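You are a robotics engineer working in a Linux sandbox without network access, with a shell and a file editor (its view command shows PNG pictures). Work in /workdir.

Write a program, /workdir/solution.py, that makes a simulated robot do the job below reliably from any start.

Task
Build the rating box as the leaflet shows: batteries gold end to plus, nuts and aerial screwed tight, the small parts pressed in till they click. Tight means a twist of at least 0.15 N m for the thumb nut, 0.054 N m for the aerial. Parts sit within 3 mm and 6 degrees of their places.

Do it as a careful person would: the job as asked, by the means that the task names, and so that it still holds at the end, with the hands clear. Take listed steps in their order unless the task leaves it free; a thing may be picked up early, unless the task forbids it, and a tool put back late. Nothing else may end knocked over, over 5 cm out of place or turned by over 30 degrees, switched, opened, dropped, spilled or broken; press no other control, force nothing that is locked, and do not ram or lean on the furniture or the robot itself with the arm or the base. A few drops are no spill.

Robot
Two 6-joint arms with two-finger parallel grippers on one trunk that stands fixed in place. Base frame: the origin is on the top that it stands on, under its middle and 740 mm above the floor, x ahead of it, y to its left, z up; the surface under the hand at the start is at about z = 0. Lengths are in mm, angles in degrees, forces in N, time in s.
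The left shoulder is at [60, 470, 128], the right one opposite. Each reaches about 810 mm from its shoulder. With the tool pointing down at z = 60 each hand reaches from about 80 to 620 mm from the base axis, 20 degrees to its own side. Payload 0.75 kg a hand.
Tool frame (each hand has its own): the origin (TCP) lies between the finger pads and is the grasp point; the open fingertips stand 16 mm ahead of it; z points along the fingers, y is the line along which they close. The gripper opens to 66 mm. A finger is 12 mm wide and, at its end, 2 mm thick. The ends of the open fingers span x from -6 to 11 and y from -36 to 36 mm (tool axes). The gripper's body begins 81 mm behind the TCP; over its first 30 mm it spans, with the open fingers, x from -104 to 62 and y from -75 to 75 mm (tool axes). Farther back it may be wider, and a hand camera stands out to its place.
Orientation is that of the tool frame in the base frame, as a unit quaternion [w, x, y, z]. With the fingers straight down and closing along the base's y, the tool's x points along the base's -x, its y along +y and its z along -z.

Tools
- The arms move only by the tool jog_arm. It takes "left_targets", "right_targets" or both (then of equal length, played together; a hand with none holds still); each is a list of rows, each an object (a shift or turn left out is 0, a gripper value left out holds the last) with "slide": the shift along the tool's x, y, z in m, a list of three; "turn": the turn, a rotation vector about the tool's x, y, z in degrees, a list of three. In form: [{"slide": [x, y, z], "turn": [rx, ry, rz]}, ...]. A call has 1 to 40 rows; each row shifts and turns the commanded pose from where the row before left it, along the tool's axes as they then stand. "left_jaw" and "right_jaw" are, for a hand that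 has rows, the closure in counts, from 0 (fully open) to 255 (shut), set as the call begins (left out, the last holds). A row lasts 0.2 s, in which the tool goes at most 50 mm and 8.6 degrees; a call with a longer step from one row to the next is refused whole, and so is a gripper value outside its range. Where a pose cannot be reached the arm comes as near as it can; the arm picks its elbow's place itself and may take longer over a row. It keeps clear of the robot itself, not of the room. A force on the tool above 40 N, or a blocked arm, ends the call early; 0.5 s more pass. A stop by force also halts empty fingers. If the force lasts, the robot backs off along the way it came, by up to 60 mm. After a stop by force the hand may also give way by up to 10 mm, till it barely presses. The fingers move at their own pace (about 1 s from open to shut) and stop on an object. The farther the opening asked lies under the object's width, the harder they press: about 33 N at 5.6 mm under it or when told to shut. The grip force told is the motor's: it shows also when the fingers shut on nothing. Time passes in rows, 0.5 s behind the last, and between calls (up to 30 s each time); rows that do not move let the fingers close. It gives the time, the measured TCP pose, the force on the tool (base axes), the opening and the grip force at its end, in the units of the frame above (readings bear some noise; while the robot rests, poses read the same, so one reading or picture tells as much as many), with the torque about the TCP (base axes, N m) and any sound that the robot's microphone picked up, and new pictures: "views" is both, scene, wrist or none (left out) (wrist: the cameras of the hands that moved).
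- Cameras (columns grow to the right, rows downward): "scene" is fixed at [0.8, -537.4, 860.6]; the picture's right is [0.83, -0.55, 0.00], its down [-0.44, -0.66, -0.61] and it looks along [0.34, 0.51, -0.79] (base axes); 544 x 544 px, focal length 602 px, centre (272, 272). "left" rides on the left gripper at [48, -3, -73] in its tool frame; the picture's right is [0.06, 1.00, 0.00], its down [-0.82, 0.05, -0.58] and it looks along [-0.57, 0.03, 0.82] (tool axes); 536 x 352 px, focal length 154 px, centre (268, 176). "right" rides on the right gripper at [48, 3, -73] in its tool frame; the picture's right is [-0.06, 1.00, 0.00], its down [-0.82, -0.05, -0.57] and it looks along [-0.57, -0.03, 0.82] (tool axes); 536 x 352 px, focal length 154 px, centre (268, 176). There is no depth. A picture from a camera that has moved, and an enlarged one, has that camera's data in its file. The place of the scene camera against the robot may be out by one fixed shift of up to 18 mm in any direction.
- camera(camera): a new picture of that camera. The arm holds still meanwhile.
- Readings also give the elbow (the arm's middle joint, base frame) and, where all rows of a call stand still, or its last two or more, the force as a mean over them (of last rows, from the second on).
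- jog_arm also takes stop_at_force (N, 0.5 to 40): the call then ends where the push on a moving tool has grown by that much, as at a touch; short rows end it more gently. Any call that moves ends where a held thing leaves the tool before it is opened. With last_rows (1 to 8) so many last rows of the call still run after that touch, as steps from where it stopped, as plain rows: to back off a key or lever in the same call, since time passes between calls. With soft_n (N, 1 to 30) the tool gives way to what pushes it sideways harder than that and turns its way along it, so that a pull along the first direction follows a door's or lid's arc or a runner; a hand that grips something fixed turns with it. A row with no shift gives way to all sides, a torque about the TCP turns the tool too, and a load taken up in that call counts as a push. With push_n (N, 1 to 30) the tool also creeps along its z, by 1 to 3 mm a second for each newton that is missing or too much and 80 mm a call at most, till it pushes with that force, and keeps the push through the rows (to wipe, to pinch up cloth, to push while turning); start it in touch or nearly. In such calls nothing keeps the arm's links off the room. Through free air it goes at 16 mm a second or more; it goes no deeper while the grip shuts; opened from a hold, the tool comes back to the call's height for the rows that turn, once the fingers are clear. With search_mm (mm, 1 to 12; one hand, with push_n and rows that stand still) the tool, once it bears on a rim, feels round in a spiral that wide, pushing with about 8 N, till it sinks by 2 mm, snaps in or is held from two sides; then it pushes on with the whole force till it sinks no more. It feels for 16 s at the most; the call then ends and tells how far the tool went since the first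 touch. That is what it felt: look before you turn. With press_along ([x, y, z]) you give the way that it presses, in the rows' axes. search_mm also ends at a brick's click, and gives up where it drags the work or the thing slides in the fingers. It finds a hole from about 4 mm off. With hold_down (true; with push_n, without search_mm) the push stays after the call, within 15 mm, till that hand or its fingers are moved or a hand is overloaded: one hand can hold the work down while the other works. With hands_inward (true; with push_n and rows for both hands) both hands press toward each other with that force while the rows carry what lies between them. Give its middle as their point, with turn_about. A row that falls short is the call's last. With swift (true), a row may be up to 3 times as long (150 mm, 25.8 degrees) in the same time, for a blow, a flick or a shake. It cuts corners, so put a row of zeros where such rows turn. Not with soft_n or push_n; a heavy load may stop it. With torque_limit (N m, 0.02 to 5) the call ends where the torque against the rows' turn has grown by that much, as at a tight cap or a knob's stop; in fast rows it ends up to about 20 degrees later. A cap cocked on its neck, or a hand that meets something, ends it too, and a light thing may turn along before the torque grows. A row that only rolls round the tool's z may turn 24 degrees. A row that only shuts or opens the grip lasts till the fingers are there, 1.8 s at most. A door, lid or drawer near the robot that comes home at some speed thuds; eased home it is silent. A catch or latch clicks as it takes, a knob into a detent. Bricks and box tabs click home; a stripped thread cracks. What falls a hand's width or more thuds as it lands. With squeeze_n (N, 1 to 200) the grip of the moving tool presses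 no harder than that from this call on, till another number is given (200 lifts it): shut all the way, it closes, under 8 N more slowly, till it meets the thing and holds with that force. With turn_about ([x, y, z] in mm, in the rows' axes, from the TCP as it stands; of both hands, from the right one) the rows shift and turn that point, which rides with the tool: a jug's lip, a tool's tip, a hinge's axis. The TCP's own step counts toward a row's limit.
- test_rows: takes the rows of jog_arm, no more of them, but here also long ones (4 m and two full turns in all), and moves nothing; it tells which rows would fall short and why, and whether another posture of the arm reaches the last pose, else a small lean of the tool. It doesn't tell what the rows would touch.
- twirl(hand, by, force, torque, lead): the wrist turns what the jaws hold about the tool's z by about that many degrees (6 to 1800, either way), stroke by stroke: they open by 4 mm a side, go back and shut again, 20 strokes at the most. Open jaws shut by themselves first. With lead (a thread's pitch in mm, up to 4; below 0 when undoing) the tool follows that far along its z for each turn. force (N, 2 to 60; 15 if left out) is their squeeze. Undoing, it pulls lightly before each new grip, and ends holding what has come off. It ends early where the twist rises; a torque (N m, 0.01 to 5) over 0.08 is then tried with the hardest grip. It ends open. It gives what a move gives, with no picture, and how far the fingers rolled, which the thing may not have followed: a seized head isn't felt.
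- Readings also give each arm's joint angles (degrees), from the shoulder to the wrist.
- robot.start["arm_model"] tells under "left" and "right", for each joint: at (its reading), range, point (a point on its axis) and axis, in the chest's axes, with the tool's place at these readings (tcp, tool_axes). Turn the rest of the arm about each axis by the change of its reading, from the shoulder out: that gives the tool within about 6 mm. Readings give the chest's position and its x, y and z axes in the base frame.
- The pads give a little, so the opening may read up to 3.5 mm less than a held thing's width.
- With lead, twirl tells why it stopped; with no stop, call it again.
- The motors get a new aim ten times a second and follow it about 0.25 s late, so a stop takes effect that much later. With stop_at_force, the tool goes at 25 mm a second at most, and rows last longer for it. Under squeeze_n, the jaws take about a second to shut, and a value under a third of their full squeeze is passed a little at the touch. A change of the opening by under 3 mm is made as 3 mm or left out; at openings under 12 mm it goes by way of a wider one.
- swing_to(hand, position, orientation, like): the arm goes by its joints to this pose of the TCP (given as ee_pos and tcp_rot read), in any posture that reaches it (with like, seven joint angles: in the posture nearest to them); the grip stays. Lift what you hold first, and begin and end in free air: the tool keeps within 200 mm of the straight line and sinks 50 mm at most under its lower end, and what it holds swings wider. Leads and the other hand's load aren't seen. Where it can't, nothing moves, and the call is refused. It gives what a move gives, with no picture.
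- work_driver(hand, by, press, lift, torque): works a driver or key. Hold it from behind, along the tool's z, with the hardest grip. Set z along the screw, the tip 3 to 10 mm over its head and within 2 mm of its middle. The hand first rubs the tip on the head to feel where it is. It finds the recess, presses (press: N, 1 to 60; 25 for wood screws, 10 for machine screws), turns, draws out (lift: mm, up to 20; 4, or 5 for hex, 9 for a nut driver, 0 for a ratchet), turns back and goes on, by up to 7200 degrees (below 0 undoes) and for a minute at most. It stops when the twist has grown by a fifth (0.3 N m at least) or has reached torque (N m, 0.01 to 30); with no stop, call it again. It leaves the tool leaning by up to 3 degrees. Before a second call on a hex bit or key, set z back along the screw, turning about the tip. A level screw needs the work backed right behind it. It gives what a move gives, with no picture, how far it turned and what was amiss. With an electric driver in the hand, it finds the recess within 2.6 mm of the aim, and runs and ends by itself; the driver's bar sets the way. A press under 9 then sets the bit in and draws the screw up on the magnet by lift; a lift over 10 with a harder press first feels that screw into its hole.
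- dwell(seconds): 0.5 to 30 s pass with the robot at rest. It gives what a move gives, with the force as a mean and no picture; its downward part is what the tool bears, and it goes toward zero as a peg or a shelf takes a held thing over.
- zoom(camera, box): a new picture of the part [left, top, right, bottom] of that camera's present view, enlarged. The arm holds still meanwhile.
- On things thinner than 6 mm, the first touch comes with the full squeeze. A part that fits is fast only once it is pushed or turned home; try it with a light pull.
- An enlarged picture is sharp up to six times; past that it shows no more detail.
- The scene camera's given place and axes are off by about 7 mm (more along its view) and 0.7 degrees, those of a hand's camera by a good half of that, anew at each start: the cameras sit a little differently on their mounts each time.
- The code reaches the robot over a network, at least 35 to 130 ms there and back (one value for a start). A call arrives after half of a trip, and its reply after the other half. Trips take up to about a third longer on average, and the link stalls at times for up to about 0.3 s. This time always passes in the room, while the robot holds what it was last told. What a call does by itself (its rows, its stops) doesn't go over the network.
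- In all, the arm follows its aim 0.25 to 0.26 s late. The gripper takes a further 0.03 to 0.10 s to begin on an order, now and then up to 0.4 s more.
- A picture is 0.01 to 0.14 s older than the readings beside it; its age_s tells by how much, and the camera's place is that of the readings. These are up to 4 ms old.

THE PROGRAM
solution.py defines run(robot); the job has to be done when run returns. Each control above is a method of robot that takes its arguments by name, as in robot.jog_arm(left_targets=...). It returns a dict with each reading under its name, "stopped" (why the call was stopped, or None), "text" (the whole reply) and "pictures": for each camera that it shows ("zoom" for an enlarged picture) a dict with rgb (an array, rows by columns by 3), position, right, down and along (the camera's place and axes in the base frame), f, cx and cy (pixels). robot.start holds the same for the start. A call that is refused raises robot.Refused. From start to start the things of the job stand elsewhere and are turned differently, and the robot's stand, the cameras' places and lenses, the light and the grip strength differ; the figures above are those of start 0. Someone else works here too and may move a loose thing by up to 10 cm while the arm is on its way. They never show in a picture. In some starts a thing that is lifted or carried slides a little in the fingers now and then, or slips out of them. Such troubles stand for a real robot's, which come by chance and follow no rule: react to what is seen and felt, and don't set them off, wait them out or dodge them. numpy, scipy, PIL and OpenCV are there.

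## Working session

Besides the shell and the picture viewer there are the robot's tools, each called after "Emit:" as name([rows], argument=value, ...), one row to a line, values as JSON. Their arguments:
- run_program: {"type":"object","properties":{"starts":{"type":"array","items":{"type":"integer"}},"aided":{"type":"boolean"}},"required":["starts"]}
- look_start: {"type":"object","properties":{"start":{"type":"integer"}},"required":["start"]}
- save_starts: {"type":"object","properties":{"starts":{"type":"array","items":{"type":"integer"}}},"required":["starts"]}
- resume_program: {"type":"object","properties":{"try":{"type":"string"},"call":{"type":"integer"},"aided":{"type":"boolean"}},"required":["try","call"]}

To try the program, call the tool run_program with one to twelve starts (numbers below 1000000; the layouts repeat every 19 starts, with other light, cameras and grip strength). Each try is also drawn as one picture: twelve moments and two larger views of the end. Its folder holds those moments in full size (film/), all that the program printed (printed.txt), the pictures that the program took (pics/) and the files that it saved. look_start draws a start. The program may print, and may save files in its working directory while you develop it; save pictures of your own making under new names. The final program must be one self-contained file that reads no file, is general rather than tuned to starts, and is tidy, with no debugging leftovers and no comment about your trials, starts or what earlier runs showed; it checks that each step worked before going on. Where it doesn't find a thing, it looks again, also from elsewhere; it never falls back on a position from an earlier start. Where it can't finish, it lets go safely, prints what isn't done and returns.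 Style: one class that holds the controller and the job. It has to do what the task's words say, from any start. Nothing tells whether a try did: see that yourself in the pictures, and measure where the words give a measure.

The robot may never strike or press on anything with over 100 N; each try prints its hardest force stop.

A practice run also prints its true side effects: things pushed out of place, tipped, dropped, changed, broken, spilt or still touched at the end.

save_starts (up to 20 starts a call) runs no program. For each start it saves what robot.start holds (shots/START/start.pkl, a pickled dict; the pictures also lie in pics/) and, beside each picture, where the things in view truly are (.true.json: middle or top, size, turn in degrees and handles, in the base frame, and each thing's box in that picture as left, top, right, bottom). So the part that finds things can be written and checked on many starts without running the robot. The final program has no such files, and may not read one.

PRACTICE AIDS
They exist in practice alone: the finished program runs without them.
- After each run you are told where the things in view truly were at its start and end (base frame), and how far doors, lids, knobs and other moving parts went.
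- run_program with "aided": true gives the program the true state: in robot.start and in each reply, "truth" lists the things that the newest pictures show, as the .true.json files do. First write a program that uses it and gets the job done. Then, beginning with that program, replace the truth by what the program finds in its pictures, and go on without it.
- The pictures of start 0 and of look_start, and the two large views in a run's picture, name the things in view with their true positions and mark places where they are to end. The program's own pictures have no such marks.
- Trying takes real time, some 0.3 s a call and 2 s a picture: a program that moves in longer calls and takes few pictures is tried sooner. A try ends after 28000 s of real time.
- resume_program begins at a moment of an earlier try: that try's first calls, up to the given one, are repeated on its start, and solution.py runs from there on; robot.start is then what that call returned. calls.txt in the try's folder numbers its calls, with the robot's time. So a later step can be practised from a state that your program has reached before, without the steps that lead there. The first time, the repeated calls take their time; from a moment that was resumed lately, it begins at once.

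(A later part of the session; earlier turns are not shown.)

```bash
cd /workdir; cat src/c_vision.py src/d_class.py
```

```text
# ---------------------------------------------------------------- pictures

COLOURS = ("any", "dark", "pale", "metal", "red", "orange", "yellow", "brass", "green", "blue", "wood")
TABLE_X, TABLE_Y = (-70.0, 760.0), (-570.0, 570.0)  # where things are looked for


def ramp(values, none, full):
    return np.clip((values - none) / (full - none), 0, 1)


def colour_maps(rgb, free):
    """How well each pixel fits each colour, judged against the wood of the table."""
    hue, saturation, value = cv2.split(cv2.cvtColor(rgb / 255, cv2.COLOR_RGB2HSV))
    woody = free & (np.abs(hue - 33) < 13) & (saturation > 0.4) & (value > 0.18)
    wood_hue, wood_value = 33.0, 0.55
    if woody.mean() > 0.03:
        wood_hue, wood_value = np.median(hue[woody]), np.median(value[woody])
    tint, light = wrap(hue - wood_hue), value / wood_value

    def band(low, high, soft):
        return ramp(tint, low - soft, low) * ramp(tint, high + soft, high)

    lit = ramp(light, 0.12, 0.25)
    grey = ramp(saturation, 0.45, 0.3)
    vivid = ramp(saturation, 0.62, 0.75) * lit
    maps = {
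        "any": np.full_like(hue, 0.8),
        "dark": np.maximum(ramp(light, 0.5, 0.33), grey * ramp(light, 0.85, 0.6)),
        "pale": grey * ramp(light, 0.45, 0.7),
        "metal": np.maximum(grey * ramp(light, 0.3, 0.5), 0.4),
        "red": band(-45, -22, 6) * ramp(saturation, 0.4, 0.6) * lit,
        "orange": band(-16, -7, 4) * vivid * ramp(light, 0.5, 0.8),
        "yellow": band(8, 22, 4) * vivid * ramp(light, 0.7, 1.1),
        "brass": band(7, 22, 4) * vivid,
        "green": band(70, 140, 20) * ramp(saturation, 0.25, 0.45) * lit,
        "blue": ramp(np.abs(wrap(hue - 228)), 45, 25) * ramp(saturation, 0.3, 0.5),
        "wood": band(-5, 9, 4) * ramp(saturation, 0.22, 0.35) * ramp(light, 0.3, 0.45),
    }
    return np.array([maps[name] for name in COLOURS], np.float32)


def project(picture, points):
    """Columns and rows of points in the base frame; far outside for those behind the camera."""
    local = carry(inverse(picture.camera), points)
    depth = np.where(local[..., 2:] > 5, local[..., 2:], 1e-3)
    return local[..., :2] / depth * picture.focus + picture.centre


def rays_through(picture, pixels):
    """Directions in the base frame, one mm of depth long."""
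    return np.column_stack([(pixels - picture.centre) / picture.focus, np.ones(len(pixels))]) @ picture.camera[:3, :3].T


def pixel_at(image, pixels):
    """Row and column of the nearest pixels, and whether they lie in the picture."""
    height, width = image.shape[-2:]
    columns, rows = np.moveaxis(np.rint(np.clip(pixels, -9, 9999)).astype(int), -1, 0)
    inside = (columns > 1) & (columns < width - 2) & (rows > 1) & (rows < height - 2)
    return rows * inside, columns * inside, inside


def in_view(picture, points):
    rows, columns, inside = pixel_at(picture.free, project(picture, points))
    return inside & picture.free[rows, columns]


def blot(mask, picture, points, margin):
    """Clears the mask where the hull of these points shows."""
    hull = cv2.convexHull(np.clip(project(picture, points), -3e4, 3e4).astype(np.int32))
    layer = cv2.fillConvexPoly(np.zeros(mask.shape, np.uint8), hull, 1)
    mask &= cv2.polylines(layer, [hull], True, 1, max(1, int(2 * margin))) == 0


def displaced(placed, change):
    """A pose shifted, and turned about its own origin, along the axes of its parent."""
    out = placed.copy()
    out[:3, 3] += change[:3]
    out[:3, :3] = rotation(change[3:]) @ placed[:3, :3]
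    return out


def pattern_of(shape, hit, solid, points):
    """Sample points with the colours to expect there, from a grid of rays cast at a shape.

    A fringe of rays that missed is kept too, with the colour index -1.
    """
    fringe = cv2.dilate(hit.astype(np.uint8), np.ones((5, 5))).astype(bool) & ~hit
    colours = np.where(hit, np.array([COLOURS.index(part.colour) for part in shape])[solid], -1)
    keep = (hit | fringe) & (colours != 0)
    points, colours = points[keep], colours[keep]
    chosen = np.concatenate([np.flatnonzero(colours == colour)[::1 + (colours == colour).sum() // 110]
                             for colour in np.unique(colours)])
    counts = np.bincount(colours + 1)[colours[chosen] + 1]
    weights = counts ** 0.35 / np.bincount(colours[chosen] + 1)[colours[chosen] + 1]
    return SimpleNamespace(points=points[chosen], colours=colours[chosen], weights=weights / weights.sum())


def pattern_from_above(shape, rest):
    """The pattern of a shape that lies in this pose, as seen from straight above."""
    box = carry(rest, corners(*bounds(shape)))
    step = max(np.sqrt(np.ptp(box[:, 0]) * np.ptp(box[:, 1])) / 60, 1.6)
    low, high = box.min(0) - 3 * step, box.max(0) + 3 * step
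    xs, ys = np.mgrid[low[0]:high[0]:step, low[1]:high[1]:step]
    origins = np.column_stack([xs.ravel(), ys.ravel(), np.full(xs.size, 500.0)])
    depth, solid = first_hit(shape, carry(inverse(rest), origins), np.tile(-rest[2, :3], (xs.size, 1)))
    hit = np.isfinite(depth).reshape(xs.shape)
    heights = np.where(hit, 500 - depth.reshape(xs.shape), 0).astype(np.float32)
    heights = np.where(hit, heights, cv2.dilate(heights, np.ones((5, 5))))
    return pattern_of(shape, hit, solid.reshape(xs.shape), np.dstack([xs, ys, heights]))


def pattern_in(picture, shape, placed):
    """The pattern of a shape as this picture would show it, or None if it is out of view."""
    box = project(picture, carry(placed, corners(*bounds(shape))))
    size = np.array(picture.free.shape[::-1])
    low, high = np.maximum(box.min(0), -0.1 * size), np.minimum(box.max(0), 1.1 * size)
    if (high - low < 3).any():
        return None
    step = max(math.sqrt(np.prod(high - low)) / (24 if len(shape) < 4 else 70), 1.0)
    columns, rows = np.mgrid[low[0] - 3 * step:high[0] + 3 * step:step, low[1] - 3 * step:high[1] + 3 * step:step]
    rays = rays_through(picture, np.column_stack([columns.ravel(), rows.ravel()]))
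    eye = picture.camera[:3, 3]
    depth, solid = first_hit(shape, carry(inverse(placed), eye), rays @ placed[:3, :3])
    hit = np.isfinite(depth).reshape(rows.shape)
    if hit.sum() < 12:
        return None
    depth = np.where(hit, depth.reshape(rows.shape), 0).astype(np.float32)
    depth = np.where(hit, depth, cv2.dilate(depth, np.ones((5, 5))))
    return pattern_of(shape, hit, solid.reshape(rows.shape), eye + rays.reshape(*rows.shape, 3) * depth[..., None])


def likeness(picture, pattern, points, surround):
    """How well the picture shows the pattern at each of these sets of points, from 0 to 1."""
    rows, columns, inside = pixel_at(picture.free, project(picture, points))
    fits = np.where(pattern.colours < 0, surround[rows, columns], picture.colours[pattern.colours, rows, columns])
    return np.where(inside & picture.free[rows, columns], fits, 0.5) @ pattern.weights


def root_of(spread):
    values, vectors = np.linalg.eigh(spread)
    return vectors * np.sqrt(np.maximum(values, 0))


def likeness_after(picture, pattern, origin, changes, surround):
    turns = Rotation.from_rotvec(changes[:, 3:], degrees=True).as_matrix()
    return likeness(picture, pattern, (pattern.points - origin) @ turns.transpose(0, 2, 1) + origin + changes[:, None, :3], surround)


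def best_change(picture, pattern, origin, spread, surround, chance):
    """The likeliest displacement of a pattern within a covariance, by narrowing down random draws."""
    scale = root_of(spread)
    middle, width = np.zeros(6), 1.2 * np.eye(6)
    for count in (500, 250, 200, 150, 100):
        draws = np.clip(np.vstack([middle, middle + chance.standard_normal((count, 6)) @ width.T]), -3.2, 3.2)
        scores = likeness_after(picture, pattern, origin, draws @ scale.T, surround)
        best = np.argsort(0.002 * (draws ** 2).sum(1) - scores)[:16]
        middle = draws[best[0]]
        width = np.linalg.cholesky(0.9 * np.cov(draws[best].T) + 0.06 * width @ width.T)
    return scale @ middle, scores[best[0]]


def edge_offsets(picture, points, directions, reach):
    """For points on edges: the image normals, and how far along them and how clear the edge is."""
    pixels = project(picture, points)
    tangents = project(picture, points + 0.01 * directions) - pixels
    tangents /= np.linalg.norm(tangents, axis=1, keepdims=True) + 1e-12
    normals = tangents[:, ::-1] * (1, -1)
    steps = np.arange(-math.ceil(reach) - 1, math.ceil(reach) + 1.1, 0.5)
    profile = 0
    for aside in (-1.3, 0.0, 1.3):
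        at = (pixels[:, None] + steps[:, None] * normals[:, None] + aside * tangents[:, None]).astype(np.float32)
        profile = profile + cv2.remap(picture.rgb, at[..., 0], at[..., 1], cv2.INTER_LINEAR, None, cv2.BORDER_REPLICATE) / 3
    slope = np.linalg.norm(profile[:, 2:] - profile[:, :-2], axis=2)
    strength = (slope / np.sqrt(profile[:, 1:-1].mean(2) + 12))[:, 1:-1]
    peaks = (slope[:, 1:-1] >= slope[:, :-2]) & (slope[:, 1:-1] > slope[:, 2:])
    merit = peaks * np.sqrt(ramp(strength, 0.25, 2.5)) * np.exp(-0.5 * (steps[2:-2] / (0.8 * reach)) ** 2)
    each, best = np.arange(len(points)), merit.argmax(1)
    before, top, after = (slope[each, best + shift] for shift in range(3))
    offsets = steps[best + 2] + np.clip(0.25 * (before - after) / np.minimum(before - 2 * top + after, -1e-6), -0.3, 0.3)
    return normals, offsets, ramp(strength[each, best], 0.3, 0.9) * peaks[each, best]


def fit_edges(picture, edges, origin, spread, change, reaches):
    """Refines a displacement about an origin, searching ever nearer round the edges (as outline gives them).

    The result holds the displacement, what the edges tell about it in information form,
    and the share that fits, in which short edges count for more than their length.
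    """
    for reach in reaches:
        moved = displaced(pose(*origin), change)
        points = carry(moved, edges[:, :3] - origin)
        normals, offsets, clearness = edge_offsets(picture, points, edges[:, 3:6] @ moved[:3, :3].T, reach)
        clearness *= in_view(picture, points)
        local = carry(inverse(picture.camera), points)
        pull = np.column_stack([normals, -(normals * local[:, :2]).sum(1) / local[:, 2]])
        pull = (pull * picture.focus / local[:, 2:]) @ picture.camera[:3, :3].T
        effects = np.hstack([pull, np.radians(np.cross(points - moved[:3, 3], pull))])
        wanted = offsets + effects @ change
        noise = max(0.6, reach / 3.5)
        for _ in range(3):
            weights = clearness / (noise ** 2 + (wanted - effects @ change) ** 2)
            certainty, evidence = effects.T @ (weights[:, None] * effects), effects.T @ (weights * wanted)
            change = spread @ np.linalg.solve(np.eye(6) + certainty @ spread, evidence)
    numbers = edges[:, 6].astype(int)
    fits = np.minimum(2 * clearness, 1) * ramp(np.abs(wanted - effects @ change), 1.8, 0.6)
    share = np.average(fits, weights=(np.bincount(numbers)[numbers] + 10) ** -0.5)
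    return SimpleNamespace(change=change, certainty=certainty, evidence=evidence, share=share, extent=np.ptp(points, axis=0).max())


def placed_edges(placed, edges):
    return np.column_stack([carry(placed, edges[:, :3]), edges[:, 3:6] @ placed[:3, :3].T, edges[:, 6]])


def table_guesses(picture, kind, rest, allowed, surround):
    """The poses on the table at which the picture is most like this thing, lying as in rest."""
    pattern = pattern_from_above(SHAPES[kind], rest)
    own = pattern.points[pattern.colours >= 0]
    width, length = np.sort(np.ptp(own[:, :2], axis=0))
    step = np.clip(width / 5, 3.0, 16.0)
    spins = kind in ROUND and abs(rest[2, 2]) > 0.99
    yaw_step = 360.0 if spins else math.degrees(2 * step / length)
    middle = own.mean(0)
    cells = np.mgrid[TABLE_X[0]:TABLE_X[1]:step, TABLE_Y[0]:TABLE_Y[1]:step, 0:1].reshape(3, -1).T
    rows, columns, inside = pixel_at(allowed, project(picture, cells + (0, 0, middle[2])))
    coloured = cv2.dilate(picture.colours[COLOURS.index(OWN_COLOUR[kind])] * allowed, np.ones((7, 7)))
    cells = cells[inside & allowed[rows, columns] & (coloured[rows, columns] > 0.5)]
    if not len(cells):
        return []
    yaws = np.arange(0, 360, yaw_step)
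    turned = [(pattern.points - middle * (1, 1, 0)) @ rotation((0, 0, yaw)).T for yaw in yaws]
    scores = np.array([likeness(picture, pattern, cells[:, None] + points, surround) for points in turned])
    guesses = []
    while len(guesses) < 4 and scores.max() > 0.55:
        yaw, cell = np.unravel_index(scores.argmax(), scores.shape)
        guesses.append(pose(*cells[cell], rz=yaws[yaw]) @ pose(*-middle[:2]) @ rest)
        near = np.linalg.norm(cells - cells[cell], axis=1) < max(0.8 * width, 0.3 * length)
        scores[np.ix_(np.abs(wrap(yaws - yaws[yaw])) < 50, near)] = 0
    return [(guess, (0.6 * step, 0.6 * step, 0, 0, 0, 0 if spins else 0.6 * yaw_step)) for guess in guesses]


# ---------------------------------------------------------------- the room as a map of heights

GRID_ORIGIN, GRID_STEP, GRID_SIZE = np.array([-200.0, -760.0]), 2.0, (560, 760)
GAPS = (0, 2, 4, 8, 14, 24)  # the sideways clearances that are told apart


def cells_of(points):
    """The indices of the map's cells under these points."""
    cells = np.rint((points[..., :2] - GRID_ORIGIN) / GRID_STEP).astype(int)
    return tuple(np.moveaxis(np.clip(cells, 0, np.array(GRID_SIZE) - 1), -1, 0))


def grid_points():
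    xs, ys = np.indices(GRID_SIZE) * GRID_STEP + GRID_ORIGIN[:, None, None]
    return np.dstack([xs, ys, np.zeros(GRID_SIZE)])


def widened(layer, radius):
    return cv2.dilate(layer, cv2.getStructuringElement(cv2.MORPH_ELLIPSE, (2 * round(radius / GRID_STEP) + 1,) * 2))


def height_map(bodies):
    """The height of the topmost of these (shape, pose) over each cell."""
    heights = np.zeros(GRID_SIZE, np.float32)
    points = grid_points() + (0, 0, 1000)
    for shape, placed in bodies:
        window = tuple(slice(index.min(), index.max() + 1) for index in cells_of(carry(placed, corners(*bounds(shape)))))
        origins = carry(inverse(placed), points[window].reshape(-1, 3))
        depth = first_hit(shape, origins, np.tile(-placed[2, :3], (len(origins), 1)))[0]
        heights[window] = np.maximum(heights[window], 1000 - depth.reshape(heights[window].shape))
    return heights


def clearance(room, clouds, margins):
    """The widest of GAPS that each cloud of points keeps from the room; -1 where it runs into it."""
    cells = cells_of(clouds)
    levels = sum(((clouds[..., 2] - margins) > layer[cells]).all(-1).astype(int) for layer in room)
    return np.array((-1,) + GAPS)[levels]


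def leaflet_foot(covered):
    """The pose of the leaflet's lower edge, from a map with 1 for paper and -1 for bare table; None if there is none."""
    probes = np.mgrid[-28:100:8, -244:245:12].reshape(2, -1).T
    inside = (probes[:, 0] > 0) & (np.abs(probes[:, 1]) < 210)
    weights = np.where(inside, 1 / inside.sum(), -1 / (~inside).sum())
    places = np.mgrid[250:680:6, -400:401:10].reshape(2, -1).T
< truncated lines 289-292 >
...res.max() > 0.9 else None


# ---------------------------------------------------------------- the controller and the job

JOINT_ERROR = (0.4, 0.4, 0.4, 2.5, 2.5, 2.5)
JOINT_PLAY = np.array([0.08, 0.12, 0.12, 0.6, 0.6, 0.4])
JOINT_GIVE = (0.0, 0.08, 0.12, 1.2, 1.2, 0.0)
BASE_ERROR = (4.0, 4.0, 2.5)
MOUNT_ERROR = (3.5, 3.0, 4.5, 0.3, 0.3, 0.3)
STANDOFF = 42.0  # above a grip, where the hand stops to look
JAW_SLACK = 12.0
STOPOVER_COST = 4.0
FINGER_BOX = [134, 100, 402, 276]
OVERVIEW_BOX = [148, 0, 388, 158]
VIEWS = (  # x, y to the hand's own side, yaw, pitch; the second round looks behind the tall things
    ((250, 120, 0, 0), (310, 120, 0, -25), (310, 370, 0, -25), (250, 370, 0, 0), (190, 300, 0, 10), (160, 120, 0, 10)),
    ((400, 330, -90, -10), (420, 200, -90, -25), (420, 400, -45, -20), (280, 250, -90, -10), (180, 230, -90, -10), (230, 330, 90, 0)))


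class RatingBox:
    """Keeps one joint estimate of the arms' errors and the things' poses, and does the job with it."""

    def __init__(self, robot):
        self.robot = robot
        self.covariance = np.zeros((0, 0))
        self.arms = {hand: self.new_arm(hand) for hand in SIDE}
        self.things = [self.new_thing(kind) for kind in KINDS]
        self.chassis, self.hood, self.board = self.things[:3]
        self.fixtures = [(SHAPES["mast"], pose())] + [(SHAPES["arm base"], pose(*at[:2])) for at in SHOULDER.values()]
        self.clutter = np.ones(GRID_SIZE, bool)

    def new_slot(self, deviations):
        first = len(self.covariance)
        self.covariance = block_diag(self.covariance, np.diag(np.square(deviations)))
        return slice(first, len(self.covariance))

    def new_thing(self, kind):
        return SimpleNamespace(kind=kind, shape=SHAPES[kind], parent=None, pose=None, slot=self.new_slot(np.zeros(6)),
                               fitted=False)

    def new_arm(self, hand):
        start = self.robot.start
        q = read_joints(hand, start)
        mount = inverse(tool_at(hand, q)) @ camera_pose(start["pictures"][hand])
        return SimpleNamespace(
            q=q, aim=q - SAG * weight_torques(hand, q), lead=np.zeros(6), opening=start[hand + "_opening"],
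            force=np.zeros(3), load=None, errors=np.zeros(21), given_mount=mount, seen_at=q,
            focus=start["pictures"][hand]["f"], size=np.array(start["pictures"][hand]["rgb"].shape[1::-1]),
            slot=self.new_slot(np.concatenate([JOINT_ERROR, JOINT_PLAY, JOINT_GIVE, BASE_ERROR])),
            camera=SimpleNamespace(parent=hand, pose=mount, slot=self.new_slot(MOUNT_ERROR)))

    # ------------------------------------------------------------ the estimate

    def bend(self, hand, q):
        """How far the joints truly are from these readings."""
        errors = self.arms[hand].errors
        return errors[:6] + errors[6:12] + errors[12:18] * weight_torques(hand, q)

    def locate(self, frame):
        """The true pose of a hand, camera or thing, and how it moves with each estimated error."""
        effects = np.zeros((6, len(self.covariance)))
        if frame is None:
            return np.eye(4), effects
        if isinstance(frame, str):
            arm = self.arms[frame]
            q = arm.q + self.bend(frame, arm.q)
            joints = joint_effects(frame, q)
            effects[:, arm.slot] = np.hstack([joints, joints, joints * weight_torques(frame, arm.q), np.eye(6, 3)])
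            return shifted(tool_at(frame, q), *arm.errors[18:]), effects
        parent, effects = self.locate(frame.parent)
        placed = parent @ frame.pose
        effects = levered(effects, placed[:3, 3] - parent[:3, 3])
        effects[:, frame.slot] += np.kron(np.eye(2), parent[:3, :3])
        return placed, effects

    def where(self, frame):
        return self.locate(frame)[0]

    def known(self):
        return [thing for thing in self.things if thing.pose is not None]

    def put(self, thing, parent, placed, deviations):
        """Starts a new estimate of a thing's pose in its parent's frame."""
        thing.parent, thing.pose = parent, placed
        self.covariance[thing.slot] = 0
        self.covariance[:, thing.slot] = 0
        self.loosen(thing, deviations)

    def loosen(self, thing, deviations):
        self.covariance[thing.slot, thing.slot] += np.diag(np.square(deviations))

    def rattle(self, hand, kept):
        """Forgets all but this share of where the joints lie within their play."""
        arm = self.arms[hand]
        play = slice(arm.slot.start + 6, arm.slot.start + 12)
        arm.errors[6:12] *= kept
        self.covariance[play] *= kept
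        self.covariance[:, play] *= kept
        self.covariance[play, play] += np.diag((1 - kept ** 2) * JOINT_PLAY ** 2)

    def against_camera(self, picture, frame):
        """A frame's pose, and its movement relative to the picture's camera for each estimated error."""
        picture.camera, camera_effects = self.locate(self.arms[picture.hand].camera)
        placed, effects = self.locate(frame)
        return placed, effects - levered(camera_effects, placed[:3, 3] - picture.camera[:3, 3])

    def absorb(self, effects, fit, floor, final=True):
        """Takes an edge fit into the estimate; floor is the covariance that no fit gets below."""
        damping = np.linalg.inv(np.eye(6) + fit.certainty @ floor)
        certainty, evidence = damping @ fit.certainty, damping @ fit.evidence
        shared = self.covariance @ effects.T
        gain = shared @ np.linalg.inv(np.eye(6) + certainty @ effects @ shared)
        change = gain @ evidence
        for arm in self.arms.values():
            arm.errors += change[arm.slot]
        for frame in self.known() + [arm.camera for arm in self.arms.values()]:
            frame.pose = displaced(frame.pose, change[frame.slot])
        if final:
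            covariance = self.covariance - gain @ certainty @ shared.T
            self.covariance = (covariance + covariance.T) / 2

    # ------------------------------------------------------------ seeing

    def develop(self, hand, shot):
        """Turns a hand camera's shot into a picture to measure in."""
        arm = self.arms[hand]
        arm.q = joints_at(hand, camera_pose(shot) @ inverse(arm.given_mount), arm.q)
        self.rattle(hand, math.exp(-norm(arm.q - arm.seen_at) / 150 - 0.002))
        arm.seen_at = arm.q
        rgb = cv2.GaussianBlur(shot["rgb"].astype(np.float32), (0, 0), 0.8)
        picture = SimpleNamespace(hand=hand, rgb=rgb, focus=shot["f"], centre=np.array([shot["cx"], shot["cy"]]) - 0.5,
                                  q=arm.q, camera=arm.camera.pose, free=np.ones(rgb.shape[:2], bool))
        for side in (-1, 1):
            blot(picture.free, picture, finger_slices(arm.opening, side, (16, -44)), 1 + picture.focus / 150)
            blot(picture.free, picture, finger_root(arm.opening, side), 4)
        picture.camera = self.where(arm.camera)
        picture.colours = colour_maps(rgb, picture.free)
        return picture

    def measure_mount(self, pictures):
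        """Finds where a camera sits on its hand, from pictures of the fingers at different openings."""
        camera = self.arms[pictures[0][0].hand].camera
        shifts = np.mgrid[-14:14.1:1.4, -11.2:11.3:1.4, -16.8:16.9:1.4].reshape(3, -1).T
        contrast = 0
        for picture, opening in pictures:
            picture.camera = camera.pose
            lines = finger_edges(opening)[::2]
            normals = edge_offsets(picture, lines[:, :3], lines[:, 3:6], 1)[0]
            normals *= np.sign(((project(picture, lines[:, :3]) - project(picture, finger_core(lines, opening))) * normals)
                               .sum(1, keepdims=True))
            pixels = project(picture, lines[:, :3] - shifts[:, None])
            light = np.log(picture.rgb.mean(2) + 10)
            outside, inside = (light[pixel_at(light, pixels + 4 * way * normals)[:2]] for way in (1, -1))
            contrast = contrast + np.clip(outside - inside, -0.5, 0.5).mean(1)
        self.put(camera, camera.parent, shifted(camera.pose, *shifts[contrast.argmax()]), MOUNT_ERROR)
        for reach, (picture, opening) in [(5, pictures[0]), (5, pictures[1])] * 2 + [(2, each) for each in pictures]:
            tool, effects = self.against_camera(picture, picture.hand)
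            fit = fit_edges(picture, placed_edges(tool, finger_edges(opening)), tool[:3, 3],
                            effects @ self.covariance @ effects.T, np.zeros(6), np.linspace(reach, 1.8, 4))
            self.absorb(effects, fit, np.diag(np.square([0.08, 0.08, 0.08, 0.15, 0.15, 0.15])), final=reach == 2)
        return fit.share > 0.6

    def blocked(self, picture, points, but):
        """Which of these points lie behind a thing other than the one named."""
        eye = picture.camera[:3, 3]
        covered = np.zeros(len(points), bool)
        pixels = project(picture, points)
        for thing in self.known():
            if thing is not but:
                placed = self.where(thing)
                box = project(picture, carry(placed, corners(*bounds(thing.shape))))
                if (box.max(0) > pixels.min(0)).all() and (box.min(0) < pixels.max(0)).all():
                    covered |= hidden(thing.shape, carry(inverse(placed), points), carry(inverse(placed), eye))
        return covered

    def surround(self, picture, kind):
        own = picture.colours[COLOURS.index(OWN_COLOUR[kind])]
        return np.maximum(picture.colours[-1], 0.7) * (1 - own)

    def edges_of(self, picture, thing, placed, change):
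        """The edges of a thing that the picture would show after this displacement, at its pose before it."""
        moved = displaced(placed, change)
        eye = picture.camera[:3, 3]
        edges = outline(thing.shape, carry(inverse(moved), eye), min(4.0 * norm(placed[:3, 3] - eye) / picture.focus, 3.0))
        edges = edges[in_view(picture, carry(moved, edges[:, :3]))]
        if len(edges):
            edges = edges[~self.blocked(picture, carry(moved, edges[:, :3]), thing)]
        return placed_edges(placed, edges)

    def match(self, picture, thing, placed, spread, tries, least):
        """Looks for a thing near a pose, by its colours and then its edges.

        Gives None if less than this share of it is in view, and else the best fit, with a score for its colours.
        """
        pattern = pattern_in(picture, thing.shape, placed)
        if pattern is None:
            return None
        clear = ~self.blocked(picture, pattern.points, thing)
        if pattern.weights[clear & in_view(picture, pattern.points)].sum() < least:
            return None
        pattern = SimpleNamespace(points=pattern.points[clear], colours=pattern.colours[clear],
                                  weights=pattern.weights[clear] / pattern.weights[clear].sum())
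        origin, surround, chance = placed[:3, 3], self.surround(picture, thing.kind), np.random.default_rng(0)
        reach = np.clip(2.0 * picture.focus / norm(origin - picture.camera[:3, 3]), 3, 10)
        scale = root_of(spread)
        best = SimpleNamespace(merit=-1.0, score=0.0, share=0.0)
        for attempt in range(tries):
            if attempt % 4 == 0:
                start, score = best_change(picture, pattern, origin, spread, surround, chance)
                edges = self.edges_of(picture, thing, placed, start)
            else:
                start = (attempt > 1) * (best.change + scale @ chance.normal(0, 0.4, 6))
            if score < 0.56 or len(edges) < 12:
                return best
            fit = fit_edges(picture, edges, origin, spread, start, np.linspace(reach * (1 - attempt % 2 / 2) + 0.5, 1.8, 5))
            points = carry(displaced(placed, fit.change) @ inverse(placed), pattern.points)
            fit.seen = pattern.weights @ in_view(picture, points)
            fit.score = 0.5 + (likeness(picture, pattern, points, surround) - 0.5) / max(fit.seen, 0.3)
            fit.merit = fit.score + fit.share - 0.004 * norm(np.linalg.pinv(scale, 1e-4) @ fit.change) ** 2
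            best = max(best, fit, key=lambda each: each.merit)
        edges = self.edges_of(picture, thing, placed, best.change)
        if len(edges) >= 12:
            vars(best).update(vars(fit_edges(picture, edges, origin, spread, best.change, (2.5, 1.8, 1.8))))
        return best

    def track(self, picture, thing, least=0.3):
        """Measures a thing that should be in the picture. Gives True, False, or None if too little of it shows."""
        for last in (False, True):
            placed, effects = self.against_camera(picture, thing)
            fit = self.match(picture, thing, placed, effects @ self.covariance @ effects.T, 16, least)
            if fit is None:
                return None
            if fit.score < 0.6 or fit.share < 0.42:
                return False
            sight = placed[:3, 3] - picture.camera[:3, 3]
            floor = np.diag(np.square([0.12] * 3 + [math.degrees(0.35 / fit.extent) + 0.03] * 3))
            floor[:3, :3] += np.outer(sight, sight) * (0.5 * norm(sight) / picture.focus / fit.extent + 0.006) ** 2
            final = last or (norm(fit.change[:3]) < 5 and norm(fit.change[3:]) < 2)
            self.absorb(effects, fit, floor, final)
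            if final:
                picture.camera = self.where(self.arms[picture.hand].camera)
                return True

    def open_table(self, picture, but=None):
        """The pixels that neither the robot nor a known thing covers."""
        allowed = picture.free.copy()
        for shape, placed in self.fixtures + [(thing.shape, self.where(thing)) for thing in self.known() if thing is not but]:
            for solid in shape[:2]:
                top = min(solid.high[2], max(picture.camera[2, 3] - 120, 60))
                blot(allowed, picture, carry(placed, rim_points(solid, top)), 0)
        return allowed

    def spot(self, picture, thing, rests, allowed):
        """Where on the table the picture may show this thing: (score, pose), the best first."""
        found = []
        for rest in rests:
            for guess, deviations in table_guesses(picture, thing.kind, rest, allowed, self.surround(picture, thing.kind)):
                self.put(thing, None, guess, (300, 300, 0, 0, 0, 0))
                effects = self.against_camera(picture, thing)[1]
                spread = effects @ self.covariance @ effects.T
                sideways = np.eye(6)[[0, 1, 5]]
                spread -= spread @ sideways.T @ np.linalg.solve(sideways @ spread @ sideways.T + 1e-3 * np.eye(3), sideways @ spread)
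                spread += np.diag(np.square(deviations))
                fit = self.match(picture, thing, guess, spread, 1, 0.35)
                if fit is not None and fit.score > 0.6:
                    flat = displaced(guess, fit.change * (1, 1, 0, 0, 0, 1))
                    found.append(((0.7 * fit.score + 0.3 * fit.share) * (0.9 + 0.1 * fit.seen), flat))
                thing.pose = None
        return sorted(found, key=lambda each: -each[0])
```

```bash
cd /workdir; cat src/e_motion.py src/f_survey.py src/g_plan.py
```

```text
    # ------------------------------------------------------------ moving

    def take_in(self, reply):
        for hand, arm in self.arms.items():
            arm.q, arm.opening = read_joints(hand, reply), reply[hand + "_opening"]
            arm.force = np.array(reply[hand + "_wrist_force"])
        return reply

    def joints_for(self, hand, tool, near=None):
        """The readings at which the tool truly has this pose."""
        q = joints_at(hand, shifted(tool, *-self.arms[hand].errors[18:]), near)
        if q is None:
            raise RuntimeError("a pose is out of reach")
        return q - self.bend(hand, q)

    def anchor(self, hand):
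        """Reckons from the readings what the arm is being told, when it touches nothing."""
        arm = self.arms[hand]
        arm.aim = arm.q - SAG * weight_torques(hand, arm.q) + FRICTION * arm.lead

    def aims_along(self, hand, path):
        """What to tell the joints so that, despite weight and friction, they pass these readings."""
        arm = self.arms[hand]
        aims = []
        for before, q in zip([arm.q] + path, path):
            arm.lead = np.clip(arm.lead + (q - before) / 0.25, -1, 1)
            aims.append(q - SAG * weight_torques(hand, q) + FRICTION * arm.lead)
        return aims

    def send(self, hand, aims, pace=45.0, rest=1, opening=None, **options):
        """Commands an arm through these aims, at so many mm a row."""
        arm = self.arms[hand]
        rows = []
        for aim in aims:
            rows += rows_between(hand, arm.aim, aim, pace)
            arm.aim = aim
        rows += [{}] * rest
        if opening is not None:
            options[hand + "_jaw"] = int(np.clip(255 * (1 - opening / FULL_OPENING), 0, 255))
        for first in range(0, len(rows), 40):
            reply = self.take_in(self.robot.jog_arm(**{hand + "_targets": rows[first:first + 40]}, **options))
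            if reply["stopped"]:
                break
        return reply

    def glide(self, hand, path, **options):
        """Moves through free air along these readings."""
        reply = self.send(hand, self.aims_along(hand, path), **options)
        self.anchor(hand)
        if reply["stopped"]:
            raise RuntimeError(f"the {hand} arm was stopped: {reply['stopped']}")

    def line_to(self, hand, tool):
        """Readings along a straight way to a pose."""
        start = self.where(hand)
        change = np.concatenate([tool[:3, 3] - start[:3, 3], turn_of(tool[:3, :3] @ start[:3, :3].T)])
        count = 1 + int(norm(change[:3]) / 25 + norm(change[3:]) / 8)
        return [self.joints_for(hand, displaced(start, change * (step + 1) / count), self.arms[hand].q) for step in range(count)]

    def rise(self, hand, by, **options):
        self.glide(hand, self.line_to(hand, shifted(self.where(hand), z=by)), **options)

    def set_jaws(self, hand, opening, **options):
        return self.send(hand, [], opening=opening, **options)

    def settle(self, hand, tool, within=0.9, **options):
        """Comes down onto a pose from above, again and again till it is there, with no joint left under strain."""
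        arm = self.arms[hand]
        for _ in range(4):
            goal, above = (self.joints_for(hand, shifted(tool, z=lift), arm.q) for lift in (0, 10))
            top = self.aims_along(hand, [above])[0]
            arm.lead = np.clip((goal - above) / 0.25, -1, 1)
            idle = FRICTION * (1 - np.abs(arm.lead))
            top += (above - SAG * weight_torques(hand, above) - top) * idle / FRICTION
            shake = [top + swing * idle for swing in (2.2, 2.2, -1.6, -1.6, 1.05, 1.05)]
            reply = self.send(hand, shake + [goal - SAG * weight_torques(hand, goal) + FRICTION * arm.lead], pace=8, **options)
            self.anchor(hand)
            if reply["stopped"]:
                raise RuntimeError(f"the {hand} arm was stopped: {reply['stopped']}")
            if norm((self.where(hand) - tool)[:2, 3]) < within:
                return

    def room(self, but=()):
        """Height maps of all that stands on the table, widened by each of GAPS."""
        standing = [thing for thing in self.known() if not isinstance(thing.parent, str) and all(thing is not each for each in but)]
        heights = height_map(self.fixtures + [(thing.shape, self.where(thing)) for thing in standing])
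        return [widened(heights, gap) for gap in GAPS]

    def body(self, opening, load=None, grip=None):
        """Points on a hand and what it holds, in the tool's frame, and the headroom that each needs."""
        points = gripper_points(opening)
        margins = 0.1 * (FINGERTIP - points[:, 2])
        if load is not None:
            low, high = bounds(load.shape)
            held = np.mgrid[tuple(slice(one, two, (2 + int((two - one) / 12)) * 1j) for one, two in zip(low, high))]
            points = np.vstack([points, carry(grip, held.reshape(3, -1).T)])
        return points, np.concatenate([margins, np.zeros(len(points) - len(margins))])

    def travel(self, hand, tool, **options):
        """Goes to a pose in free air, over whatever stands in between."""
        arm = self.arms[hand]
        goal = self.joints_for(hand, tool)
        room = self.room()
        points, margins = self.body(arm.opening, arm.load, arm.load and arm.load.pose)

        def gap(one, two, headroom):
            steps = np.linspace(one, two, 3 + int(np.abs(two - one).max() / 1.5))
            clouds = np.array([carry(shifted(tool_at(hand, q + self.bend(hand, q)), *arm.errors[18:]), points) for q in steps])
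            return clearance(room, clouds, margins + headroom).min()

        ways = []
        for back, fold in ((0, 0), (4, 0), (8, 0), (14, 3), (20, 8), (28, 20), (36, 36)):
            ends = [np.clip(q + (0, -back, fold, 0, back - fold, 0), JOINT_LOW, JOINT_HIGH) for q in (arm.q, goal)]
            merit = min(gap(*ends, 22), 14 + 5 * min(gap(arm.q, ends[0], 0), gap(ends[1], goal, 0), 2))
            ways.append((merit - 0.05 * back, ends + [goal] if back else [goal]))
            if merit == GAPS[-1]:
                break
        self.glide(hand, max(ways, key=lambda way: way[0])[1], **options)

    def park(self, hand):
        side = SIDE[hand]
        goal = pointing_down(230, side * 430, 250)
        if norm((self.where(hand) - goal)[:3, 3]) > 40:
            self.travel(hand, goal)

    # ------------------------------------------------------------ looking round

    def shoot(self, hand, box=None):
        reply = self.robot.zoom(camera=hand, box=box) if box else self.robot.camera(camera=hand)
        return self.develop(hand, next(iter(reply["pictures"].values())))

    def look_at(self, hand, points, margin=8.0, zoom=3.0):
        """An enlarged picture that holds these points with so many mm round them."""
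        arm = self.arms[hand]
        whole = SimpleNamespace(camera=self.where(arm.camera), focus=arm.focus, centre=arm.size / 2)
        pixels = np.clip(project(whole, np.vstack([points + shift for shift in corners((-margin,) * 3, (margin,) * 3)])), 0, arm.size)
        size = arm.size * np.clip((np.ptp(pixels, axis=0) / arm.size).max(), 1 / zoom, 1)
        corner = np.clip((pixels.min(0) + pixels.max(0) - size) / 2, 0, arm.size - size)
        return self.shoot(hand, np.rint([*corner, *(corner + size)]).astype(int).tolist())

    def calibrate(self, hand):
        """Measures where the hand's camera sits, over a plain part of the table."""
        arm = self.arms[hand]
        for x, y, yaw in ((200, 400, 0), (300, 420, -60), (280, 280, 50)):
            self.travel(hand, pointing_down(x, SIDE[hand] * y, 260, SIDE[hand] * yaw))
            pictures = []
            for opening in (10, FULL_OPENING):
                self.set_jaws(hand, opening, rest=3)
                pictures.append((self.shoot(hand, FINGER_BOX), arm.opening))
            arm.camera.pose = arm.given_mount
            if self.measure_mount(pictures):
                return
        raise RuntimeError(f"the {hand} camera does not show the fingers clearly")

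    def overview(self, hand, x, y, yaw, pitch):
        """Takes a picture from high up and measures the large things in it."""
        self.travel(hand, pointing_down(x, SIDE[hand] * y, 270, SIDE[hand] * yaw, pitch))
        picture = self.shoot(hand, OVERVIEW_BOX)
        self.take_stock(picture, (self.chassis, self.hood))
        return picture

    def take_stock(self, picture, things):
        for thing in things:
            if thing.pose is None:
                found = self.spot(picture, thing, [LAID_OUT.get(thing.kind, pose())], self.open_table(picture))
                if found and found[0][0] > 0.76:
                    self.put(thing, None, found[0][1], on_table(thing.kind, 30, 5))
            if thing.pose is not None:
                self.track(picture, thing)

    def recalled(self, pictures):
        """Goes through earlier pictures, with the estimate put back to the posture in which each was taken."""
        for picture in pictures:
            arm = self.arms[picture.hand]
            now, arm.q = arm.q, picture.q
            self.rattle(picture.hand, 0)
            picture.camera = self.where(arm.camera)
            yield picture
            arm.q = now
            self.rattle(picture.hand, 0)

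    def sort_out(self, pictures, wanted, rests):
        """Gives each wanted thing the place at which the pictures, taken together, show it best."""
        sightings = []
        for picture in self.recalled(pictures):
            picture.allowed = self.open_table(picture)
            for kind, thing in {thing.kind: thing for thing in wanted}.items():
                sightings += [(kind, *each, picture) for each in self.spot(picture, thing, rests(kind), picture.allowed)]
        ranked = []
        for kind, score, placed, _ in sightings:
            centre = middle_of(SHAPES[kind], placed)
            scores = []
            for picture in pictures:
                near = [each[1] for each in sightings if each[0] == kind and each[3] is picture
                        and norm(middle_of(SHAPES[kind], each[2]) - centre) < 24]
                rows, columns, inside = pixel_at(picture.allowed, project(picture, centre + corners((-12, -12, 0), (12, 12, 0))))
                if near or (inside & picture.allowed[rows, columns]).all():
                    scores.append(max(near, default=0.55))
            ranked.append((0.5 * score + 0.5 * np.mean(scores), kind, placed, centre))
        for score, kind, placed, centre in sorted(ranked, key=lambda each: -each[0]):
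            thing = next((each for each in wanted if each.kind == kind and each.pose is None), None)
            taken = any(distance_to(other.shape, carry(inverse(self.where(other)), centre[None]))[0] < 16 for other in self.known())
            if thing is not None and score > 0.7 and not taken:
                self.put(thing, None, placed, on_table(kind, 12, 5))
        for picture in self.recalled(pictures):
            for thing in wanted:
                if thing.pose is not None:
                    self.track(picture, thing, 0.7)

    def map_table(self, pictures):
        """Notes where the table is not plain, and finds the leaflet by the part of it that it covers."""
        points = grid_points()
        plain, bare, paper = np.zeros((3, *GRID_SIZE), bool)
        for picture in self.recalled(pictures):
            allowed = self.open_table(picture)
            rough = cv2.morphologyEx(np.log(picture.rgb.mean(2) + 10), cv2.MORPH_GRADIENT, np.ones((5, 5))) > 0.14
            rows, columns, inside = pixel_at(allowed, project(picture, points))
            wood, pale = (inside & (allowed & (picture.colours[COLOURS.index(name)] > 0.3))[rows, columns] for name in ("wood", "pale"))
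            plain |= widened((~wood | rough[rows, columns]).astype(np.uint8), 6) == 0
            bare |= wood
            paper |= pale
        self.clutter = ~plain & (widened(height_map([(self.hood.shape, self.hood.pose)]), 24) == 0)
        foot = leaflet_foot(np.where(bare, -1.0, paper))
        if foot is not None:
            self.fixtures.append((SHAPES["leaflet"], foot @ pose(ry=-LEAFLET_LEAN)))

    def survey(self):
        """Finds all the things on the table."""
        pictures = []
        mapped = False
        for views in VIEWS:
            for hand in SIDE:
                pictures += [self.overview(hand, *view) for view in views]
                self.park(hand)
            if self.chassis.pose is None or self.hood.pose is None:
                continue
            if not mapped:
                self.map_table(pictures)
                mapped = True
            self.sort_out(pictures, [thing for thing in self.things if thing.pose is None], lambda kind: [LAID_OUT.get(kind, pose())])
            if len(self.known()) == len(self.things):
                return

    # ------------------------------------------------------------ choosing how to carry a thing

    def strain(self, hand, tool, room, body):
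        """How awkward a tool pose and the way down to it are; infinite if they cannot be had."""
        if abs(tool[2, 1]) > 0.15 or tool[2, 2] > -0.5:
            return math.inf
        postures = [joints_at(hand, shifted(tool, *-self.arms[hand].errors[18:] + (0, 0, lift))) for lift in (0, STANDOFF + 10)]
        if any(q is None for q in postures):
            return math.inf
        slack = np.minimum(postures - JOINT_LOW * (1, 1, 1, 1, 0, 1), JOINT_HIGH - postures).min(0) - (5, 3, 4, 10, 18, 12)
        gap = clearance(room, carry(tool, body[0]), body[1])
        if slack.min() < 0 or gap < 0:
            return math.inf
        lean = math.degrees(math.acos(min(-tool[2, 2], 1)))
        tight = np.square(ramp(slack, np.array([20, 10, 30, 40, 25, 40]), 0)) @ (1, 1, 5, 1, 1, 1)
        return (lean / 25) ** 2 + tight + 12 / (2 + gap) + 0.001 * abs(postures[0][5]) + 0.004 * abs(postures[0][3])

    def takes(self, thing, placed, room):
        """The best way to take a thing that lies in this pose, for each hand and grip."""
        body = self.body(HOLDS[thing.kind][0] + JAW_SLACK)
        palm = body[0][body[0][:, 2] < -50]
        best = {}
        for name, spun, tool in grips_of(thing.kind, placed):
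            grip = inverse(spun) @ tool
            for hand in SIDE:
                cost = self.strain(hand, tool, room, body)
                if cost < best.get((hand, name), (math.inf,))[0] and distance_to(thing.shape, carry(grip, palm)).min() > 8:
                    best[hand, name] = (cost, hand, spun, grip)
        return sorted(best.values(), key=lambda take: take[0])

    def best_move(self, thing, takes, target, room, final):
        """The easiest way from one of these takes to a target pose."""
        body = self.body(HOLDS[thing.kind][0] + JAW_SLACK / 2)
        best = SimpleNamespace(cost=math.inf)
        for cost, hand, spun, grip in takes:
            if cost > best.cost or (final and thing.kind in SCREWED and grip[2, 2] > -0.995):
                continue
            for goal in variants(thing.kind, target):
                total = cost + self.strain(hand, goal @ grip, room, body)
                if total < best.cost:
                    best = SimpleNamespace(cost=total, hand=hand, start=spun, grip=grip, goal=goal, final=final)
        return best

    def stopovers(self, thing, seat, room):
        """Poses on free table at which a thing might be put down on its way, the likeliest first."""
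        here = self.where(thing)
        if thing.kind == "hood":
            rests = [pose(rz=heading(here) + turn) for turn in range(0, 360, 45)]
        elif thing.kind in ROUND and (here[2, 2] < -0.8 or thing.kind == "battery"):
            radius = HOLDS[thing.kind][0] / 2
            rests = [pose(z=radius, rz=yaw) @ pose(ry=90) @ pose(z=-HOLDS[thing.kind][1]) for yaw in range(0, 360, 30)]
        else:
            rests = [pose()] if thing.kind in ROUND else [pose(rz=yaw) for yaw in range(0, 360, 45)]
        spots = np.mgrid[90:531:20, -400:401:20, 0:1].reshape(3, -1).T
        hands = [min(SHOULDER.values(), key=lambda shoulder: norm(shoulder - each[:3, 3])) for each in (here, seat)]
        reach = np.array([np.linalg.norm((spots - shoulder)[:, :2], axis=1) for shoulder in hands])
        effort = (np.abs(reach - 380) ** 3).sum(0) + 1000 * np.linalg.norm(spots - here[:3, 3], axis=1)
        margin = 8 if thing.kind == "hood" else 24
        low, high = bounds(thing.shape)
        footprint = np.mgrid[tuple(slice(one - margin, two + margin, 9j if two - one < 99 else 50j) for one, two in zip(low, high))]
        taken = self.clutter | (room[2] > 0)
        found = []
        for rest in rests:
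            free = ~taken[cells_of(spots[:, None] + carry(rest, footprint.reshape(3, -1).T))].any(1)
            chosen = []
            for index in np.flatnonzero(free)[np.argsort(effort[free])]:
                if len(chosen) < 12 and all(norm(spots[index] - spots[other]) > 35 for other in chosen):
                    chosen.append(index)
            found += [(rank, pose(*spots[index]) @ rest) for rank, index in enumerate(chosen)]
        return [placed for _, placed in sorted(found, key=lambda each: each[0])][:60]

    def plan(self, thing, seat):
        """The next move that brings a thing nearer to its seat: straight there, or to a place for a better grip."""
        room = self.room(but=(thing,))
        takes = self.takes(thing, self.where(thing), room)
        best = self.best_move(thing, takes, seat, room, True)
        score = best.cost
        for stop in self.stopovers(thing, seat, room) if score > STOPOVER_COST + 3 else ():
            first = self.best_move(thing, takes, stop, room, False)
            if first.cost + STOPOVER_COST < score:
                rest = min(self.best_move(thing, self.takes(thing, stop, room), seat, room, True).cost, 100)
                if first.cost + STOPOVER_COST + rest < score:
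                    best, score = first, first.cost + STOPOVER_COST + rest
        if math.isinf(score):
            raise RuntimeError(f"no hand can bring the {thing.kind} to its place")
        return best
```

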